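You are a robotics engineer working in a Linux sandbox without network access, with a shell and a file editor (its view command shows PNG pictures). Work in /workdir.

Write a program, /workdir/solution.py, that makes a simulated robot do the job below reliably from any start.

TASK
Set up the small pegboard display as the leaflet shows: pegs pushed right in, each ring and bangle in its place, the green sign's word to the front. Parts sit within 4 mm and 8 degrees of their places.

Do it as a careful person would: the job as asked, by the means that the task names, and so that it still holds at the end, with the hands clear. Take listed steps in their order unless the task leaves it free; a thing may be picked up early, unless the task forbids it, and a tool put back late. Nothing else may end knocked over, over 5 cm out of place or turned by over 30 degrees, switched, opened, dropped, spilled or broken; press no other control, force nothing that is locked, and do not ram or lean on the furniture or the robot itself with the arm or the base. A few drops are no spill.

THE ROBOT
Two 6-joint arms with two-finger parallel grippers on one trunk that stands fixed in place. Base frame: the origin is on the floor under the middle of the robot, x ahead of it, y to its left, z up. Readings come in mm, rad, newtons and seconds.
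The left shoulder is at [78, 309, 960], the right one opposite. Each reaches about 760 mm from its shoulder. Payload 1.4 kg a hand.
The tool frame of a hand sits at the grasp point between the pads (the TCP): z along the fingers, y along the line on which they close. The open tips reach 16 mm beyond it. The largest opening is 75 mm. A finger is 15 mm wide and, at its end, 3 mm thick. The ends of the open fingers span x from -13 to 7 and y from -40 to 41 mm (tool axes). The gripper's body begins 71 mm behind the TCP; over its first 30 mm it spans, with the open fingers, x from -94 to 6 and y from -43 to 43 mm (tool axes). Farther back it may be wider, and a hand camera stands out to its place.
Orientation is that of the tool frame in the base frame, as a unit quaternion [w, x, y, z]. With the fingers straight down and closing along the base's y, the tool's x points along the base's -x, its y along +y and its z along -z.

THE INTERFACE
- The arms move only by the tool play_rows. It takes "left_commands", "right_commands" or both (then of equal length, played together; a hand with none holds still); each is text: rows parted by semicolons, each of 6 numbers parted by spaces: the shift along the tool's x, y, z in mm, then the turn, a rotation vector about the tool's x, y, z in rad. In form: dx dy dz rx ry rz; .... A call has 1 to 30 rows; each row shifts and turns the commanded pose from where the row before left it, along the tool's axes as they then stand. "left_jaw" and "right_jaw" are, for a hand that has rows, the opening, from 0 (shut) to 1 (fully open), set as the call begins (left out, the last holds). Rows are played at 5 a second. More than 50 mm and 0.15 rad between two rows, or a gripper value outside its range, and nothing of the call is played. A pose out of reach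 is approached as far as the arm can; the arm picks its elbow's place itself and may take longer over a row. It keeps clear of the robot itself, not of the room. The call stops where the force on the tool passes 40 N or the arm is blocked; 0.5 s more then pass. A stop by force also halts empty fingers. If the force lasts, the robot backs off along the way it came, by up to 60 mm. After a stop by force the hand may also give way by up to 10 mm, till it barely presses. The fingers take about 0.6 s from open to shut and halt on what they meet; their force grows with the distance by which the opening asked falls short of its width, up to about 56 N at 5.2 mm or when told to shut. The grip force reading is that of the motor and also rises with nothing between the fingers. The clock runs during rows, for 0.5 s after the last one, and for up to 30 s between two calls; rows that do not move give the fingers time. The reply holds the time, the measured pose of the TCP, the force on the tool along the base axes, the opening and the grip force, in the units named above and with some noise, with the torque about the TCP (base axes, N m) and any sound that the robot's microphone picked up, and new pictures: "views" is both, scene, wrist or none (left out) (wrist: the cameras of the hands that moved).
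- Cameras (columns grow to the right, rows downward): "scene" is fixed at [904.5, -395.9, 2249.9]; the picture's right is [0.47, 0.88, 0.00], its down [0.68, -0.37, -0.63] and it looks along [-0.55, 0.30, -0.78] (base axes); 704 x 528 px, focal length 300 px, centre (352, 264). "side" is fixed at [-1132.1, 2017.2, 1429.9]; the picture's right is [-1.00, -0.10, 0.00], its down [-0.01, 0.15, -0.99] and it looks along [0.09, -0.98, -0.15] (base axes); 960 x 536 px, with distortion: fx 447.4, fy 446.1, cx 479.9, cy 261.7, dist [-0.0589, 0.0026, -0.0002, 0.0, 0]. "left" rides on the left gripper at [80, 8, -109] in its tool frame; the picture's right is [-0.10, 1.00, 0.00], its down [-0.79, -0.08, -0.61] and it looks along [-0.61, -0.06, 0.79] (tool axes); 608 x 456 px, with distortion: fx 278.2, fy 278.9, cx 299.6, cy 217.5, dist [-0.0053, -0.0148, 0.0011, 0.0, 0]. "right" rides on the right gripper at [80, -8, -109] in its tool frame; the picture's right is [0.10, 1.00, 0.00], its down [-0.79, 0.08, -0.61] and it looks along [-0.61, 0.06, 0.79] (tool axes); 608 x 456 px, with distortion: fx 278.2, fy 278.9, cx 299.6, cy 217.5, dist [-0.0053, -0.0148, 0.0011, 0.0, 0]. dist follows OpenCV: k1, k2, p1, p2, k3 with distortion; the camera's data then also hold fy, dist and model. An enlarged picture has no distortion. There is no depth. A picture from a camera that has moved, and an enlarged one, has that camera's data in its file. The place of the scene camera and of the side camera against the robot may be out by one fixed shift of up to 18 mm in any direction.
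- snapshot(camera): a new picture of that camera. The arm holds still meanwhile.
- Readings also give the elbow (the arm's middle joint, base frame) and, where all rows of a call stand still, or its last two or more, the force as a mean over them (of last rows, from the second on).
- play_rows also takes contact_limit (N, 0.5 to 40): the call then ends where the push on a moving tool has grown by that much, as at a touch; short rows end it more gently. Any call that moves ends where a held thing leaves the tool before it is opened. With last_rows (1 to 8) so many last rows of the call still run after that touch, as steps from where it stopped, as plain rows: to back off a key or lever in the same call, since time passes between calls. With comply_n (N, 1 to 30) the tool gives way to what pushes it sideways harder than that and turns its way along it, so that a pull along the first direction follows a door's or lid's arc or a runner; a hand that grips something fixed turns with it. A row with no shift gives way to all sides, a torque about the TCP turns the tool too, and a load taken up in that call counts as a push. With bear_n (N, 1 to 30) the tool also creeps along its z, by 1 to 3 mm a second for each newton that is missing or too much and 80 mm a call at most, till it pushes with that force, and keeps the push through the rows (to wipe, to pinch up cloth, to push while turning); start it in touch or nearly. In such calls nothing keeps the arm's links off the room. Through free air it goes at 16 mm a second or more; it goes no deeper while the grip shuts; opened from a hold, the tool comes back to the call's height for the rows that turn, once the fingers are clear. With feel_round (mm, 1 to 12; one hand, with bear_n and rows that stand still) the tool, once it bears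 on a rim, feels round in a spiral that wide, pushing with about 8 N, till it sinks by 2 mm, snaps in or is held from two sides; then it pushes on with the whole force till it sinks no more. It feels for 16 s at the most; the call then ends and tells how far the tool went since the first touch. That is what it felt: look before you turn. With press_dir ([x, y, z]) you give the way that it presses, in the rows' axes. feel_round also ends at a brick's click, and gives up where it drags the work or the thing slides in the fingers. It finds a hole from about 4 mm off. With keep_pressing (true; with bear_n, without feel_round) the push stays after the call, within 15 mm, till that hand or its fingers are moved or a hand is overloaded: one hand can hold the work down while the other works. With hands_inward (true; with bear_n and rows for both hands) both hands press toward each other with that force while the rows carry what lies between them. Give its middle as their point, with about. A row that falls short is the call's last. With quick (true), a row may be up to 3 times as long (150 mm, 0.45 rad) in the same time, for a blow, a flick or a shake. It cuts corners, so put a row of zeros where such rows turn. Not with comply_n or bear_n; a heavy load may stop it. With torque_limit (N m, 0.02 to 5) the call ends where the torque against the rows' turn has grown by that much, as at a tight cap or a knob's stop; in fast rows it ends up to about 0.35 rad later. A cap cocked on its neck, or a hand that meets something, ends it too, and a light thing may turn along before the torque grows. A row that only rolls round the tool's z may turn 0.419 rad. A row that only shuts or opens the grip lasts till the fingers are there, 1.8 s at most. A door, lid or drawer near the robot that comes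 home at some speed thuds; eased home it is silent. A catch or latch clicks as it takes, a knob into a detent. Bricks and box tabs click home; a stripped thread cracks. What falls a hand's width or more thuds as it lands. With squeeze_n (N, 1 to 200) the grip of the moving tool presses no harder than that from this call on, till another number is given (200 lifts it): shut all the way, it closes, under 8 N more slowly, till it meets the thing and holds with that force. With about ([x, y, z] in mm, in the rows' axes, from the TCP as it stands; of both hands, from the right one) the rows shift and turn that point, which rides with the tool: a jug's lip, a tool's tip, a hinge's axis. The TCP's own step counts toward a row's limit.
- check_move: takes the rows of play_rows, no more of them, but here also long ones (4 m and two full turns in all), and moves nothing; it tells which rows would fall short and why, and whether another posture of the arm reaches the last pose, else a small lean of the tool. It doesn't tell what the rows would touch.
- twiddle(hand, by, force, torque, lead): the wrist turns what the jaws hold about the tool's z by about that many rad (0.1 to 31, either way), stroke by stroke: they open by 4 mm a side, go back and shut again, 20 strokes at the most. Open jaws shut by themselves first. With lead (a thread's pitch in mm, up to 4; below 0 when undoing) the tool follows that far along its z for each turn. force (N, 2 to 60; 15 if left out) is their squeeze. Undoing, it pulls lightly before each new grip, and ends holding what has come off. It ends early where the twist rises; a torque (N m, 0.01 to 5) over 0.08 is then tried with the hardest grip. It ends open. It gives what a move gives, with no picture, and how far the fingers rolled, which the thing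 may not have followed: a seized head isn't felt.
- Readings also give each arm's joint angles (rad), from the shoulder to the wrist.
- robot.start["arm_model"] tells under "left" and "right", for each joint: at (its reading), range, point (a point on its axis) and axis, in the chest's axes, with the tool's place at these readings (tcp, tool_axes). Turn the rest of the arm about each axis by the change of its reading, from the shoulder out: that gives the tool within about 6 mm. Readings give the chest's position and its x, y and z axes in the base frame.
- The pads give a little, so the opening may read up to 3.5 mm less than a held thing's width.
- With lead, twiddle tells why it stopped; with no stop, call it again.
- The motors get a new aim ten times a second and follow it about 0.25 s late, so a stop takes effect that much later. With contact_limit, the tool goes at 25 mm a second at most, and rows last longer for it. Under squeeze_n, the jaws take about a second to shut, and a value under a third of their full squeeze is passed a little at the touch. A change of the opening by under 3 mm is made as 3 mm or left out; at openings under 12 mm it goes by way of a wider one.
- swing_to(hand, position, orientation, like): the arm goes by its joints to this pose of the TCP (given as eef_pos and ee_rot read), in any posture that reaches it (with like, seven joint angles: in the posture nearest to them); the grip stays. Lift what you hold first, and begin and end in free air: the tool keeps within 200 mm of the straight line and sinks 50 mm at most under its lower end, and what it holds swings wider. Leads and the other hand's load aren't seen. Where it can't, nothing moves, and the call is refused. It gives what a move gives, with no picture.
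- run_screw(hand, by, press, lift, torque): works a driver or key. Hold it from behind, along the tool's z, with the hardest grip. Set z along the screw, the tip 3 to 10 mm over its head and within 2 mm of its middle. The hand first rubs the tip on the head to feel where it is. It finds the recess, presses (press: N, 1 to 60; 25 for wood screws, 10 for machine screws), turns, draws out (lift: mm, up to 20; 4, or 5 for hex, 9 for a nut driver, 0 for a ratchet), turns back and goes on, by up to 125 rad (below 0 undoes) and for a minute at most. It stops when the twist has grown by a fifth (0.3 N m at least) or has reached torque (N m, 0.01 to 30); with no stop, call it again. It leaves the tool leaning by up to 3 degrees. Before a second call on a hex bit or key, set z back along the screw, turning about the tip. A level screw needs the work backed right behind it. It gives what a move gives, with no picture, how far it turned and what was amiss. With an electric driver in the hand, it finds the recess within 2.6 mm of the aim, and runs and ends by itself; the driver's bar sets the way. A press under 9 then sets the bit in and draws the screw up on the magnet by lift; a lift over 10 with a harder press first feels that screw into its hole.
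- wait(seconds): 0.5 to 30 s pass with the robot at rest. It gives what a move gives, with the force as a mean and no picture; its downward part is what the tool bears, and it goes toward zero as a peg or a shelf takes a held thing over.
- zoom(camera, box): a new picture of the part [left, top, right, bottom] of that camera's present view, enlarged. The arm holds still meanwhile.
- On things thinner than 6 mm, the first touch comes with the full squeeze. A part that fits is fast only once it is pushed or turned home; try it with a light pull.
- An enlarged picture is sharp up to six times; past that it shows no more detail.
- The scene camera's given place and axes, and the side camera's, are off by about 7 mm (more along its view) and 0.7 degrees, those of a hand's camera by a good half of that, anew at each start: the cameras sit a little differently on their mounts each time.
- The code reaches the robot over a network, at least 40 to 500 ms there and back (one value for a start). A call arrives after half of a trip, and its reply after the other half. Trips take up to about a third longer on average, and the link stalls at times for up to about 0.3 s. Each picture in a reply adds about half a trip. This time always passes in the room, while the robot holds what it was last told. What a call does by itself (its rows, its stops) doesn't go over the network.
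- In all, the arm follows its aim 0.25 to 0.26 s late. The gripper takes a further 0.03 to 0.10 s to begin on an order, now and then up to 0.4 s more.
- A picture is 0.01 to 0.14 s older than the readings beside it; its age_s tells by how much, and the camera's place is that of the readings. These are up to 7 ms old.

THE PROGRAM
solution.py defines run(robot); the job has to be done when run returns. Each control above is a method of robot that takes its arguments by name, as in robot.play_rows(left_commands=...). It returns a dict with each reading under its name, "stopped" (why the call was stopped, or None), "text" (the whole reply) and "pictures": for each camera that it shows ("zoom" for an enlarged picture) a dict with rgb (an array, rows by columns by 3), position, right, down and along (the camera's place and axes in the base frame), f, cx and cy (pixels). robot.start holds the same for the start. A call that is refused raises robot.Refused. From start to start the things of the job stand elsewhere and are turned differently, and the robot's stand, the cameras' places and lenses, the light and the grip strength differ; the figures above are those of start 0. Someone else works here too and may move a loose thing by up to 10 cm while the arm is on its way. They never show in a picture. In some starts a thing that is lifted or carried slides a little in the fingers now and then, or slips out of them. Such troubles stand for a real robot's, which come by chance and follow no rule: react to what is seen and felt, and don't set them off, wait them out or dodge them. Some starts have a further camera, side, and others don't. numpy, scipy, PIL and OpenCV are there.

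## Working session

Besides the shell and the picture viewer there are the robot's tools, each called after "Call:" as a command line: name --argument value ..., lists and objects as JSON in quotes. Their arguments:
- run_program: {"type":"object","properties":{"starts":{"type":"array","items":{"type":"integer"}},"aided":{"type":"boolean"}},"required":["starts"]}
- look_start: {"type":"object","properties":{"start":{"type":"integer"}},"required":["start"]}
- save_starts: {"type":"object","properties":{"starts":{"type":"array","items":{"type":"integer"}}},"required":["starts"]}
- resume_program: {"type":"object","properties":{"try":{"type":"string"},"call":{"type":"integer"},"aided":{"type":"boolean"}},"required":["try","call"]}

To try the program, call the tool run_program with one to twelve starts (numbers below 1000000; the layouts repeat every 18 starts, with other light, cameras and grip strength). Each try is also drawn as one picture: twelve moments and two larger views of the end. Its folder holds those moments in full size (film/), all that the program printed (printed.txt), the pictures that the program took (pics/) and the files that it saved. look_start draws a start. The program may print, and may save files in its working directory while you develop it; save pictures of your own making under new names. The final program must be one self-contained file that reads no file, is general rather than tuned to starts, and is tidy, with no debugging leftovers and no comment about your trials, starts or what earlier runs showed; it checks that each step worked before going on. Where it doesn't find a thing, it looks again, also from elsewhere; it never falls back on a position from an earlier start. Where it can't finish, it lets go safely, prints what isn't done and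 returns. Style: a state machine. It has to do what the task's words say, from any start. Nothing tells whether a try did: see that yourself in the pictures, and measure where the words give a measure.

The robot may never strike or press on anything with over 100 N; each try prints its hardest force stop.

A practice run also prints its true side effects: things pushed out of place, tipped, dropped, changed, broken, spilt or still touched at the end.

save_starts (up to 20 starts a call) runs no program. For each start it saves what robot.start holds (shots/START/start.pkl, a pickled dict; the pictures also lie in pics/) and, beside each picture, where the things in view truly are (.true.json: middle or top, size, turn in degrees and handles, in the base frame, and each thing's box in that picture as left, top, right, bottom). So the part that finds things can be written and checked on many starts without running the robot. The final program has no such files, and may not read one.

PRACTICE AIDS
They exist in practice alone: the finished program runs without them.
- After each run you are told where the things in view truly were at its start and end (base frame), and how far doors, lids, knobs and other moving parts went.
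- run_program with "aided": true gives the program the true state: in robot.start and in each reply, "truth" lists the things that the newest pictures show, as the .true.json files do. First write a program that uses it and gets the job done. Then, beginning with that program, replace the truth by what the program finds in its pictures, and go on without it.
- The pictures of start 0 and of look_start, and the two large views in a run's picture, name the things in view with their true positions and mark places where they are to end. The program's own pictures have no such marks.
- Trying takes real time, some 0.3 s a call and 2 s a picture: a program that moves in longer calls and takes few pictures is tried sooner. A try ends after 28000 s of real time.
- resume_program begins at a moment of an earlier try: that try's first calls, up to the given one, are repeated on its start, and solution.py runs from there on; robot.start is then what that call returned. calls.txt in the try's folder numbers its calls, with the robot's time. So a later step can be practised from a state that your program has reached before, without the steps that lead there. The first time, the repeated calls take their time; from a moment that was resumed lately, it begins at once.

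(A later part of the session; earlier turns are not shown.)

```bash
cd /workdir; wc dev/*.py; ls runs | tail -5
```

```text
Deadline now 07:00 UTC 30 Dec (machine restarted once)
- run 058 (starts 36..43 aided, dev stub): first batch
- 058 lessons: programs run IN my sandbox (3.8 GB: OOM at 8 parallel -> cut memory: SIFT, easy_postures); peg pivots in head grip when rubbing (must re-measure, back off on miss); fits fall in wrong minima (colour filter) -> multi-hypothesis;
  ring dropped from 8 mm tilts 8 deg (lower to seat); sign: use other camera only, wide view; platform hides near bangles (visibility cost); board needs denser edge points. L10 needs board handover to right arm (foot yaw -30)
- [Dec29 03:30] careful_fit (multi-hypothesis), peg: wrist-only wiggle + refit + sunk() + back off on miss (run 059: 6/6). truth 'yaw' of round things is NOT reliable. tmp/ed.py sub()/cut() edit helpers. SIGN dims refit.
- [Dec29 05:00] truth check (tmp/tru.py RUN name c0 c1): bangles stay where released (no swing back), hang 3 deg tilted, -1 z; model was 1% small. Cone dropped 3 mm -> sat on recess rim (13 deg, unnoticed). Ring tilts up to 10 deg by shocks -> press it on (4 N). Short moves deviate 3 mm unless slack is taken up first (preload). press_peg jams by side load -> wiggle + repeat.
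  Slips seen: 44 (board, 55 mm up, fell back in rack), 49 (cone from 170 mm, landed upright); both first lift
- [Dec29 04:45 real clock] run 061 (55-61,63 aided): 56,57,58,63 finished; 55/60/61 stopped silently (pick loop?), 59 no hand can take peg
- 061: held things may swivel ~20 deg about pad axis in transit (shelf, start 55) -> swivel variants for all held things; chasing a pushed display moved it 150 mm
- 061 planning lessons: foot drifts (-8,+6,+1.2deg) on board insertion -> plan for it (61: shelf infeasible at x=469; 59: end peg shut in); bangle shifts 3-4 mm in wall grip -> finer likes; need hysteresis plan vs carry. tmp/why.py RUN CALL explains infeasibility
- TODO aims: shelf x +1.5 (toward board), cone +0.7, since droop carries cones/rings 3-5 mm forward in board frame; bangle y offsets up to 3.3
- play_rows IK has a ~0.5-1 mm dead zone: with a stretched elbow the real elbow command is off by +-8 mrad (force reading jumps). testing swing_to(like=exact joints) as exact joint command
   338   2338  16629 dev/act.py
   223   1542  11940 dev/cal.py
   599   3553  27196 dev/core.py
   122    461   6580 dev/dbg.py
   190   1293   9345 dev/find.py
   609   3156  28749 dev/job.py
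   567   4058  29515 dev/plan.py
    25     84   1136 dev/rec.py
   253   2059  14653 dev/see.py
    39    104   2191 dev/tmplook.py
    17    162   1388 dev/tmpsurvey.py
    38    168   2450 dev/tmpx.py
  3020  18978 151772 total
061_start60
061_start61
061_start63
062_start0
063_start0
```

```bash
cd /workdir; cat dev/core.py
```

```text
import cv2
import numpy as np
from scipy.optimize import least_squares
from scipy.spatial.transform import Rotation

TABLE = 740.0
UP = np.array([0.0, 0.0, 1.0])
CORNERS = np.array([(x, y, z) for x in (-1, 1) for y in (-1, 1) for z in (-1, 1)], float)


# ---------------------------------------------------------------- geometry

def pose(R=None, p=None):
    T = np.eye(4)
    if R is not None:
        T[:3, :3] = R
    if p is not None:
        T[:3, 3] = p
    return T


def shift(x=0.0, y=0.0, z=0.0):
    return pose(p=[x, y, z])


def rot(vector):
    return cv2.Rodrigues(np.asarray(vector, float))[0]


def log(R):
    return Rotation.from_matrix(R).as_rotvec()


def turn(axis, degrees):
    return pose(rot(np.eye(3)["xyz".index(axis)] * np.radians(degrees)))


def inv(T):
    return np.linalg.inv(T)


def apply(T, points):
    return np.asarray(points, float) @ T[:3, :3].T + T[:3, 3]


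def moved(T, by):
    """The pose T shifted along the base axes."""
    return pose(p=by) @ T


def unit(v):
    return v / np.maximum(np.linalg.norm(v, axis=-1, keepdims=True), 1e-9)


def wrap(angle):
    return (angle + np.pi) % (2 * np.pi) - np.pi


def yaw_of(T):
    return np.degrees(np.arctan2(T[1, 0], T[0, 0]))


def angle_between(a, b):
    return np.degrees(np.arccos(np.clip(unit(a) @ unit(b), -1, 1)))


def hand(heading, pitch, roll=0.0):
    """Tool orientation: fingers leaning by pitch from straight down toward the heading."""
    return turn("z", heading) @ turn("y", 180 - pitch) @ turn("z", roll)


def between(A, B, step=4.0, angle=0.03):
    """Poses on the straight way from A (left out) to B."""
    w, d = log(A[:3, :3].T @ B[:3, :3]), B[:3, 3] - A[:3, 3]
    n = max(1, int(np.ceil(max(np.linalg.norm(d) / step, np.linalg.norm(w) / angle))))
    return [pose(A[:3, :3] @ rot(w * k / n), A[:3, 3] + d * k / n) for k in range(1, n + 1)]


# ---------------------------------------------------------------- kinematics

JOINTS = [0, 1, 3, 4, 5, 6]
LOW = np.array([-2.5, -1.535, 0.30, -1.535, 0.035, -2.059])
HIGH = np.array([2.5, 2.059, 3.054, 1.535, 3.106, 2.059])
SHOULDER, UPPER, FOREARM, CRANK, WRIST, REACH, OFFSET = 20.0, 264.0, 252.2, 0.2402, 74.0, 166.4, 44.0


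def chain(base, q):
    """Joint points, joint axes and tool pose for joint angles q (..., 6) of an arm with this base pose."""
    q = np.asarray(q, float)
    c, s = np.cos(q[..., :1]), np.sin(q[..., :1])
    out, side = np.concatenate([c, s, 0 * c], -1), np.concatenate([-s, c, 0 * c], -1)

    def lean(a):
        return out * np.sin(a)[..., None] + UP * np.cos(a)[..., None]

    a = q[..., 1] + q[..., 2] + q[..., 3]
    shoulder = SHOULDER * out
    elbow = shoulder + UPPER * lean(q[..., 1])
    knuckle = elbow + FOREARM * lean(q[..., 1] + q[..., 2] - CRANK)
    z1, x1 = lean(a), lean(a + np.pi / 2)
    wrist = knuckle + WRIST * z1
    c, s = np.sin(q[..., 4:5]), -np.cos(q[..., 4:5])
    y1, z = side * c + z1 * s, z1 * c - side * s
    c, s = np.cos(q[..., 5:]), np.sin(q[..., 5:])
    x, y = x1 * c + y1 * s, y1 * c - x1 * s
    T = np.zeros(q.shape[:-1] + (4, 4))
    T[..., :3, :] = np.stack([x, y, z, wrist + REACH * z + OFFSET * x], -1)
    T[..., 3, 3] = 1
    points = np.stack([0 * out, shoulder, elbow, knuckle, wrist, wrist], -2)
    return apply(base, points), np.stack([UP + 0 * out, side, side, side, x1, z], -2) @ base[:3, :3].T, base @ T


def forward(base, q):
    return chain(base, q)[2]


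def jacobian(base, q, point=None):
    points, axes, T = chain(base, q)
    point = T[:3, 3] if point is None else point
    return np.vstack([np.cross(axes, point - points).T, axes.T])


def inverse(base, T):
    """Joint angles for tool poses T (..., 4, 4); out of reach they break the elbow's limit."""
    T = inv(base) @ T
    x, z = T[..., :3, 0], T[..., :3, 2]
    w = T[..., :3, 3] - REACH * z - OFFSET * x
    q0 = np.arctan2(w[..., 1], w[..., 0])
    out = np.stack([np.cos(q0), np.sin(q0), 0 * q0], -1)
    side = np.cross(UP, out)
    b = np.arcsin(np.clip(-(z * side).sum(-1), -1, 1))
    a = np.arctan2((z * out).sum(-1), z[..., 2])
    z1 = out * np.sin(a)[..., None] + UP * np.cos(a)[..., None]
    y1 = side * np.cos(b)[..., None] + z1 * np.sin(b)[..., None]
    q5 = np.arctan2((x * y1).sum(-1), (x * np.cross(side, z1)).sum(-1))
    k = w - WRIST * z1
    r, h = (k * out).sum(-1) - SHOULDER, k[..., 2]
    bend = np.arccos(np.clip((r * r + h * h - UPPER ** 2 - FOREARM ** 2) / (2 * UPPER * FOREARM), -1, 1))
    q1 = np.arctan2(r, h) - np.arctan2(FOREARM * np.sin(bend), UPPER + FOREARM * np.cos(bend))
    return np.stack([q0, q1, bend + CRANK, wrap(a - q1 - bend - CRANK), b + np.pi / 2, q5], -1)


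def slack(q):
    """Distance in rad from the nearest joint limit; the stretched elbow counts as one."""
    return np.minimum(q - LOW - [0, 0, 0.15, 0, 0.1, 0], HIGH - q - [0, 0, 0, 0, 0.1, 0]).min(-1)


def gravity(base, q):
    """Torque (N m) of the arm's own weight on each joint."""
    points, axes, T = chain(base, q)
    tool = T[..., :3, 3] - 30 * T[..., :3, 0] - 100 * T[..., :3, 2]
    middles = [(points[..., i, :] + points[..., i + 1, :]) / 2 for i in range(1, 5)] + [tool]
    torque = np.zeros(np.shape(q))
    for last, (mass, middle) in enumerate(zip((1.2, 1.0, 0.45, 0.4, 0.7), middles), 1):
        arm = np.cross(middle[..., None, :] - points, -9.81e-3 * mass * UP)
        torque += (arm * axes).sum(-1) * (np.arange(6) <= last)
    return torque


# ---------------------------------------------------------------- collision model

FIN = np.array([(-3, 12, 4), (2, 12, 4), (-8, 3, 5), (1, 3, 5), (-14, -9, 6), (0, -9, 6), (-22, -22, 7),
                (-2, -22, 7), (-32, -37, 9), (-3, -37, 9), (-50, -53, 11), (-27, -55, 11), (-5, -55, 11),
                (-82, -67, 12), (-62, -65, 12)], float)
PALM = np.array([(x, y, -82, 13) for x in (-82, -58, -32, -7) for y in (-31, 0, 31)]
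                + [(-44, 0, -115, 32), (-44, 0, -150, 32), (-44, 0, -180, 32), (-82, 0, -102, 15),
                   (20, 0, -105, 13), (55, 0, -115, 13), (96, 0, -126, 24)], float)


def hand_balls(gap):
    """Spheres (x, y, z, radius) in the tool frame that stand for the gripper and its camera."""
    fins = [np.c_[FIN[:, 0], s * (gap / 2 + FIN[:, 2] * 0.9 - 2), FIN[:, 1:]] for s in (-1, 1)]
    return np.vstack(fins + [PALM])


def arm_balls(base, q, balls):
    """Centres (..., n, 3) and radii of the arm's spheres together with the tool's spheres."""
    points, axes, T = chain(base, q)
    shoulder, elbow, knuckle, wrist = (points[..., i, :] for i in (1, 2, 3, 4))
    links = ([shoulder + (elbow - shoulder) * t for t in (0.1, 0.4, 0.7, 1.0)]
             + [elbow + (knuckle - elbow) * t for t in (0.25, 0.5, 0.75, 1.0)]
             + [wrist - 62 * axes[..., 4, :], (wrist + knuckle) / 2 - 45 * axes[..., 4, :]])
    tool = np.einsum("...ij,nj->...ni", T[..., :3, :3], balls[:, :3]) + T[..., None, :3, 3]
    return np.concatenate([np.stack(links, -2), tool], -2), np.r_[[45] * 4, [40] * 4, 42, 30, balls[:, 3]]


class Box:
    """A solid box, given by the pose of its middle and its half size."""

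    def __init__(self, T, half):
        self.pose, self.half = T, np.array(half, float)
        span = np.abs(T[:3, :3]) @ self.half
        self.low, self.high = T[:3, 3] - span, T[:3, 3] + span

    def beyond(self, local):
        return np.abs(local) - self.half

    def distance(self, points):
        d = self.beyond((points - self.pose[:3, 3]) @ self.pose[:3, :3])
        return np.linalg.norm(np.maximum(d, 0), axis=-1) + np.minimum(d.max(-1), 0)

    def balls(self, radius):
        """Spheres that fill the solid."""
        radius = min(radius, max(self.half))
        ticks = [np.linspace(-1, 1, int(np.ceil(max(h - radius, 0) * 1.6 / radius)) + 1) * max(h - radius, 0)
                 for h in self.half]
        grid = apply(self.pose, np.stack(np.meshgrid(*ticks), -1).reshape(-1, 3))
        return np.c_[grid, np.full(len(grid), radius)][self.distance(grid) < 0]

    def crossing(self, eye, points):
        """Where the lines from the eye (0) to the points (1) enter and leave the box."""
        start = apply(inv(self.pose), eye)
        way = apply(inv(self.pose), points) - start
        way = np.where(np.abs(way) < 1e-9, 1e-9, way)
        a, b = (-self.half - start) / way, (self.half - start) / way
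        return np.maximum(np.minimum(a, b).max(1), 0), np.minimum(np.maximum(a, b).min(1), 0.995)

    def hides(self, eye, points):
        """Which points have the solid between them and the eye."""
        return np.less(*self.crossing(eye, points))


class Can(Box):
    """A cylinder about z, which may have a bore."""
    bore = -np.inf

    def bored(self, radius):
        self.bore = radius
        return self

    def beyond(self, local):
        r = np.hypot(local[..., 0], local[..., 1])
        return np.stack([np.maximum(r - self.half[0], self.bore - r), np.abs(local[..., 2]) - self.half[2]], -1)

    def hides(self, eye, points):
        hit = super().hides(eye, points)
        if hit.any():
            along = np.linspace(*self.crossing(eye, points[hit]), 24)[..., None]
            hit[hit] = (self.distance(eye + along * (points[hit] - eye)) < 0).any(0)
        return hit


def distances(centres, radii, solids):
    """Least distance of spheres (..., n) from each of the solids (..., k); far ones count as 30 mm away."""
    flat = centres.reshape(-1, len(radii), 3)
    low, high = flat.min(0) - radii[:, None] - 30, flat.max(0) + radii[:, None] + 30
    found = np.full(centres.shape[:-2] + (len(solids),), 30.0)
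    for k, solid in enumerate(solids):
        near = np.all((solid.high > low) & (solid.low < high), 1)
        if near.any():
            found[..., k] = (solid.distance(centres[..., near, :]) - radii[near]).min(-1)
    return found


def least_distance(centres, radii, solids):
    return distances(centres, radii, solids).min(-1, initial=30.0)


TRUNK = [Box(shift(0, 0, 830), (162, 520, 28)), Box(shift(-60, 0, 1200), (55, 70, 330)),
         Box(shift(60, 300, 900), (50, 50, 65)), Box(shift(60, -300, 900), (50, 50, 65))]


# ---------------------------------------------------------------- one arm

class Trouble(Exception):
    """A step could not be done as planned."""


BAND = np.array([3.0, 12.5, 6.0, 11.0, 7.5, 5.5]) / 1000
STIFFNESS = np.array([80.0, 80.0, 80.0, 10.0, 10.0, 10.0])
SWEEP = np.array([1.0, 1.0, 1.0, 0.7, 0.5, 0.3])


class Arm:
    """One arm. Poses given to it and taken from it are true ones: readings plus the calibrated errors."""

    def __init__(self, robot, name):
        self.robot, self.name = robot, name
        self.sign = 1 if name == "left" else -1
        self.base = self.stand = shift(60.0, 300.0 * self.sign, round(robot.start["chest position"][2]))
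        self.offset, self.play, self.flex = np.zeros(6), np.zeros(6), np.zeros(6)
        self.bias, self.way = np.zeros(6), np.zeros(6)
        self.other, self.read, self.grey = None, None, np.zeros(3)
        self.load, self.forces, self.routes, self.synchronous = np.zeros((0, 4)), {}, 0, True
        self.update(robot.start)
        self.command = forward(self.stand, self.read)
        picture = robot.start["pictures"][name]
        self.mount = inv(self.command) @ camera_pose(picture)

    def update(self, reply):
        q = np.array(reply[self.name + "_joint angles"])[JOINTS]
        if self.name == "left":
            q = q * [-1, 1, 1, 1, -1, -1] + [0, 0, 0, 0, np.pi, 0]
        w, x, y, z = reply[self.name + "_ee_rot"]
        T = forward(self.stand, q)
        miss = np.r_[reply[self.name + "_eef_pos"] - T[:3, 3],
                     log(Rotation.from_quat([x, y, z, w]).as_matrix() @ T[:3, :3].T)]
        weight = np.array([10, 10, 10, 1500, 1500, 1500.0])
        rows = np.vstack([jacobian(self.stand, q) * weight[:, None], np.eye(6) * 2500])
        q = q + np.linalg.lstsq(rows, np.r_[miss * weight, np.zeros(6)], rcond=None)[0]
        if self.read is not None:
            self.way = np.clip(self.way + (q - self.read) / 0.003, -1, 1)
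        self.read = q
        self.gap = reply[self.name + "_finger_gap"]
        self.force = np.array(reply.get(self.name + "_mean force", reply[self.name + "_force"]))

    def effort(self, q):
        """Joint torques (N m) for the forces that the tool is to exert: (point of the tool, force) by name."""
        points, axes, T = chain(self.base, q)
        torque = np.zeros(np.shape(q))
        for point, force in self.forces.values():
            torque += (np.cross((T[..., :3, :3] @ point + T[..., :3, 3])[..., None, :] - points, force) * axes).sum(-1)
        return torque / 1000

    def strain(self, q, way, effort=None):
        """The side of its backlash that each joint lies on, and the torque on it."""
        torque = gravity(self.base, q) - (self.effort(q) if effort is None else effort)
        return np.clip(torque / [0.1, 0.1, 0.1, 0.03, 0.03, 0.03] - way, -1, 1), torque

    def error(self, q, way, effort=None):
        side, torque = self.strain(q, way, effort)
        return self.offset + self.play * side + self.flex * torque

    def aim(self, read):
        """The command under which the joints stay at these readings."""
        return read + self.bias + self.effort(read) / STIFFNESS

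    @property
    def lag(self):
        """How far the command lies beyond what holds the joints where they are."""
        return inverse(self.stand, self.command) - self.aim(self.read)

    @property
    def q(self):
        return self.read + self.error(self.read, self.way)

    @property
    def pose(self):
        return forward(self.base, self.q)

    def to_read(self, q, way=0.0):
        return q - self.error(q, way)

    def solve(self, T):
        return inverse(self.base, T)

    def room(self, q):
        """How far true joint angles q are from the limits, which hold for the readings."""
        return slack(self.to_read(q))

    def clearances(self, q, solids, gap=None, load=None):
        """Distances (mm) of the arm and what it holds from the table, the trunk, its own shoulder and each solid."""
        balls = hand_balls(self.gap if gap is None else gap)
        centres, radii = arm_balls(self.base, q, np.vstack([balls, self.load if load is None else load]))
        table, others = (centres[..., 2] - radii).min(-1) - TABLE + 3, distances(centres, radii, solids)
        centres, radii = arm_balls(self.stand, self.to_read(q), balls)
        own = np.linalg.norm(centres[..., 10:, None, :] - centres[..., None, :2, :], axis=-1) - radii[10:, None] - radii[:2]
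        robot = [table, least_distance(centres[..., 4:, :], radii[4:] + 14 * (radii[4:] > 35), TRUNK), own.min((-1, -2))]
        return np.concatenate([np.stack(robot, -1), others], -1)

    def clearance(self, q, solids, gap=None, load=None):
        return self.clearances(q, solids, gap, load).min(-1)

    def apart(self, q, gap=None, load=None, other=None):
        """Least distance from the other arm."""
        load = self.load if load is None else load
        mine, r = arm_balls(self.base, q, np.vstack([hand_balls(self.gap if gap is None else gap), load]))
        o = self.other
        theirs, s = arm_balls(o.base, o.q if other is None else other, np.vstack([hand_balls(o.gap), o.load]))
        square = (mine ** 2).sum(-1)[..., None] + (theirs ** 2).sum(-1) - 2 * mine @ theirs.T
        return (np.sqrt(np.maximum(square, 0)) - r[:, None] - s).min((-1, -2))

    def route(self, goal, solids, margin=18.0, upright=None):
        """A free way through joint space to the goal, as a list of corners."""
        start = self.q

        def free(q):
            return np.c_[self.clearances(q, solids), self.apart(q) - 15]

        ends = np.array([start, goal])
        near = free(ends) - 2
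        if upright is not None:
            least_upright = min(0.9, (forward(self.base, ends)[:, 2, :3] @ upright).min() - 0.05)

        def advance(a, b):
            """The farthest free point on the straight way from a to b."""
            line = np.linspace(a, b, int(np.abs(b - a).max() / 0.025) + 2)
            for first in range(1, len(line), 24):
                q = line[first:first + 24]
                need = np.minimum(margin, (near + 60 * np.abs(q[:, None] - ends).max(-1, keepdims=True)).min(1))
                barred = np.any(free(q) < need, 1)
                if upright is not None:
                    barred |= forward(self.base, q)[:, 2, :3] @ upright < least_upright
                if barred.any():
                    return line[max(first + barred.argmax() - 3, 0)]
            return b

        def grow(tree, aim):
            way = min(tree, key=lambda w: np.linalg.norm((w[-1] - aim) * SWEEP))
            tree.append(way + [advance(way[-1], aim)])
            return tree[-1]

        def shortened(way):
            """Leaves out the corners that are not needed."""
            if len(way) < 3:
                return way
            k = next(k for k in range(len(way) - 1, 0, -1) if k == 1 or advance(way[0], way[k]) is way[k])
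            return way[:1] + shortened(way[k:])

        if advance(start, goal) is goal:
            return [goal]
        random = np.random.default_rng(self.routes)
        trees, self.routes = [[[start]], [[goal]]], self.routes + 1
        for spread in np.geomspace(0.15, 1.0, 24):
            vias = start + (goal - start) * random.uniform(0, 1, (60, 1)) + random.normal(0, spread, (60, 6))
            shifted = np.tile(forward(self.base, ends), (30, 1, 1))
            shifted[:, :3, 3] += random.normal((-50, 0, 120), 150, (60, 3)) * (spread + 0.15)
            vias = random.permutation(np.vstack([vias, self.solve(shifted)]))
            vias = vias[(self.room(vias) > 0.05) & (free(vias).min(1) > margin + 2)]
            for k, via in enumerate(vias[:30]):
                out = grow(trees[k % 2], via)
                back = grow(trees[1 - k % 2], out[-1])
                if back[-1] is out[-1]:
                    way = (out + back[-2::-1])[::1 - 2 * (k % 2)]
                    halves = [q for a, b in zip(way, way[1:]) for q in (a, (a + b) / 2)]
                    return shortened(halves + [goal])[1:]
            margin = max(margin - 0.5, 10.0)
        raise Trouble("no free way for the %s arm" % self.name)

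    def rows(self, commands):
        """Text rows that take the commanded pose through the given commanded joint angles."""
        text, self.played = [], [self.command]
        for T in forward(self.stand, np.clip(commands, LOW + 0.004, HIGH - 0.004)):
            step = inv(self.command) @ T
            row = np.r_[step[:3, 3].round(3), log(step[:3, :3]).round(6)]
            self.command = self.command @ pose(rot(row[3:]), row[:3])
            self.played.append(self.command)
            text.append(" ".join("%.6f" % v for v in row))
        return "; ".join(text)

    def spaced(self, commands, step, start=None):
        """Commanded joint angles, evenly spaced so that no row is longer than the step."""
        path = [inverse(self.stand, self.command) if start is None else start]
        for q in commands:
            path += list(np.linspace(path[-1], q, int(np.abs(q - path[-1]).max() / 0.01) + 2)[1:])
        path = np.array(path)
        T = forward(self.stand, path)
        travel = np.linalg.norm(np.diff(T[:, :3, 3], axis=0), axis=1) / step
        swing = np.linalg.norm(np.diff(T[:, :3, :3], axis=0), axis=(1, 2)) / np.sqrt(2) / 0.12
        length = np.r_[0, np.cumsum(np.maximum(np.maximum(travel, swing), np.abs(np.diff(path, axis=0)).max(1) / 0.15))]
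        n = max(1, int(np.ceil(length[-1])))
        ticks = np.arange(1, n + 1, dtype=float)
        if n > 2:
            ticks = np.r_[0.4, ticks[:-1], n - 0.5, n - 0.15, n]
        return np.stack([np.interp(ticks * length[-1] / n, length, path[:, j]) for j in range(6)], -1)

    def primed(self, commands, step):
        """Like spaced, but the first command, which takes up the slack of the joints, gets rows of its own."""
        return np.vstack([self.spaced(commands[:1], 20.0), self.spaced(commands, step, commands[0])])

    def send(self, commands, **options):
        """Plays commanded joint angles; tells whether all of them ran."""
        if "jaw" in options:
            options[self.name + "_jaw"] = float(np.clip(options.pop("jaw") / 75.0, 0, 1))
        for first in range(0, len(commands), 30):
            options[self.name + "_commands"] = self.rows(commands[first:first + 30])
            try:
                reply = self.robot.play_rows(**options)
            except self.robot.Refused as refusal:
                self.command = self.played[0]
                raise Trouble("the %s arm refuses: %s" % (self.name, refusal))
            if not self.take(reply):
                return False
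        return True

    def take(self, reply):
        self.update(reply)
        self.other.update(reply)
        self.reply = reply
        if reply["stopped"] or "reach" in reply["text"]:
            self.command, self.synchronous = forward(self.stand, self.read), False
            return False
        return True

    def synchronise(self):
        """After a stop the robot's commanded pose is known only roughly; this sets it to the one that is noted."""
        x, y, z, w = Rotation.from_matrix(self.command[:3, :3]).as_quat()
        try:
            reply = self.robot.swing_to(hand=self.name, position=self.command[:3, 3].tolist(), orientation=[w, x, y, z],
                                        like=self.reply[self.name + "_joint angles"])
        except self.robot.Refused:
            return
        self.synchronous = self.take(reply)

    def lead(self, path):
        """Commands for the start and the end of each step of a path: each joint is led in the way that it goes."""
        way, last, commands = self.way.copy(), self.q, []
        for q in path:
            way = np.clip(way + (q - last) / 0.003, -1, 1)
            commands += [self.aim(self.to_read(end, way)) + BAND * way for end in (last, q)]
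            last = q
        return commands, way

    def follow(self, path, step=35.0, learn=0.5, **options):
        """Moves through true joint angles; tells whether it got to the end without a stop."""
        dense = [self.q]
        for q in path:
            dense += list(np.linspace(dense[-1], q, int(np.abs(q - dense[-1]).max() / 0.03) + 2)[1:])
        commands, way = self.lead(dense[1:])
        before = self.read
        if not self.send(self.primed(commands, step), **options):
            return False
        sure = (np.abs(way) == 1) & (np.abs(self.read - before) > 0.01)
        self.bias += np.where(sure, learn * (self.lag - BAND * way), 0)
        self.way = np.where(sure, way, self.way)
        return True

    def line(self, goal, step=20.0, **options):
        """Moves the tool straight to a pose."""
        path = self.solve(np.array(between(self.pose, goal, 8.0, 0.05)))
        if self.room(path).min() < min(-0.02, self.room(self.q) - 0.02):
            raise Trouble("the %s arm does not reach" % self.name)
        return self.follow(path, step, **options)

    def go(self, goal, solids, step=40.0, **options):
        """Moves by a free way to a pose or to true joint angles."""
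        goal = self.solve(goal) if np.ndim(goal) == 2 else np.asarray(goal, float)
        if self.room(goal) < -0.02:
            raise Trouble("the %s arm does not reach" % self.name)
        self.escape(solids)
        if not self.follow(self.route(goal, solids, **options), step) or self.short_of(forward(self.base, goal)):
            raise Trouble("the %s arm was held up on its way" % self.name)
        if not self.synchronous and self.clearance(self.q, solids) > 15:
            self.synchronise()

    def short_of(self, goal):
        return np.linalg.norm(self.pose[:3, 3] - goal[:3, 3]) > 28

    def escape(self, solids):
        """Steps straight away from what the arm is touching or nearly touching."""
        for _ in range(4):
            T = self.pose
            ways = unit(np.array([UP, -T[:3, 2], UP - T[:3, 2], (-1, 0, 0), (-1, 0, 1), (0, 1, 1), (0, -1, 1), (1, 0, 1)]))
            q = self.solve(np.array([[moved(T, d * way) for d in (0, 5, 10, 16)] for way in ways]))
            free = np.minimum(self.clearance(q, solids), 12) - 100 * (self.room(q) < min(0, self.room(self.q)) - 0.01)
            k = int(free.sum(1).argmax())
            if free[k, 0] > 3 or free[k, -1] < free[k, 0] + 2 or not self.line(moved(T, 16 * ways[k]), 8.0):
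                return

    def rest(self, rows=0, **options):
        """Takes the lead off all joints, so that friction holds the arm where it is, and waits for some rows."""
        return self.send(list(self.spaced([self.aim(self.read)], 10.0)) + [self.aim(self.read)] * rows, **options)

    def settle(self, goal, point=(0, 0, 0), tolerance=0.7, lever=40.0, weights=None, tries=14):
        """Nudges single joints until a point of the tool is where the goal pose has it."""
        scale = np.diag([1, 1, 1, lever, lever, lever])
        if weights is not None:
            scale[:3, :3] = weights
        extra, misses = np.full(6, -0.002), []
        for _ in range(tries):
            T = self.pose
            here = apply(T, point)
            miss = scale @ np.r_[apply(goal, point) - here, log(goal[:3, :3] @ T[:3, :3].T)]
            misses.append(np.linalg.norm(miss))
            if misses[-1] < tolerance or (len(misses) > 4 and min(misses[-4:]) > max(0.8 * misses[-5], 2.0)):
                break
            rows = scale @ jacobian(self.base, self.q, here)
            choices = []
            for mask in SUBSETS:
                step = np.zeros(6)
                step[mask] = np.linalg.lstsq(rows[:, mask], miss, rcond=None)[0]
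                noise = (0.0012 * np.linalg.norm(rows[:, mask])) ** 2
                choices.append((np.sum((miss - rows @ step) ** 2) + 0.5 * noise + 1e3 * step @ step, step))
            step = min(choices, key=lambda c: c[0])[1]
            way, before = np.sign(step), self.read
            backlash = self.error(before, np.where(way == 0, self.way, way)) - self.error(before, self.way)
            commands = [self.aim(before + part - backlash) + way * (BAND + extra) for part in (0, step)]
            if not self.send(self.primed(commands, 10.0)):
                return np.inf
            went = (self.read - before) * way
            short = np.abs(step - backlash) - went
            extra += np.where(way != 0, np.clip(np.where(went < 0.0005, 0.002, 0.5 * short), -0.002, 0.003), 0)
            self.bias += np.where((way != 0) & (went > 0.001), 0.25 * (self.lag - BAND * way), 0)
        else:
            T = self.pose
            miss = scale @ np.r_[apply(goal, point) - apply(T, point), log(goal[:3, :3] @ T[:3, :3].T)]
        return np.linalg.norm(miss)

    def grip(self, gap, squeeze=200, rows=5):
        """Sets the fingers while the arm stands still."""
        self.rest(rows, jaw=gap, squeeze_n=squeeze)


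SUBSETS = [np.array([bool(n >> j & 1) for j in range(6)]) for n in range(1, 64)]


def camera_pose(picture):
    axes = np.array([picture["right"], picture["down"], picture["along"]]).T
    return pose(Rotation.from_matrix(axes).as_matrix(), picture["position"])
```

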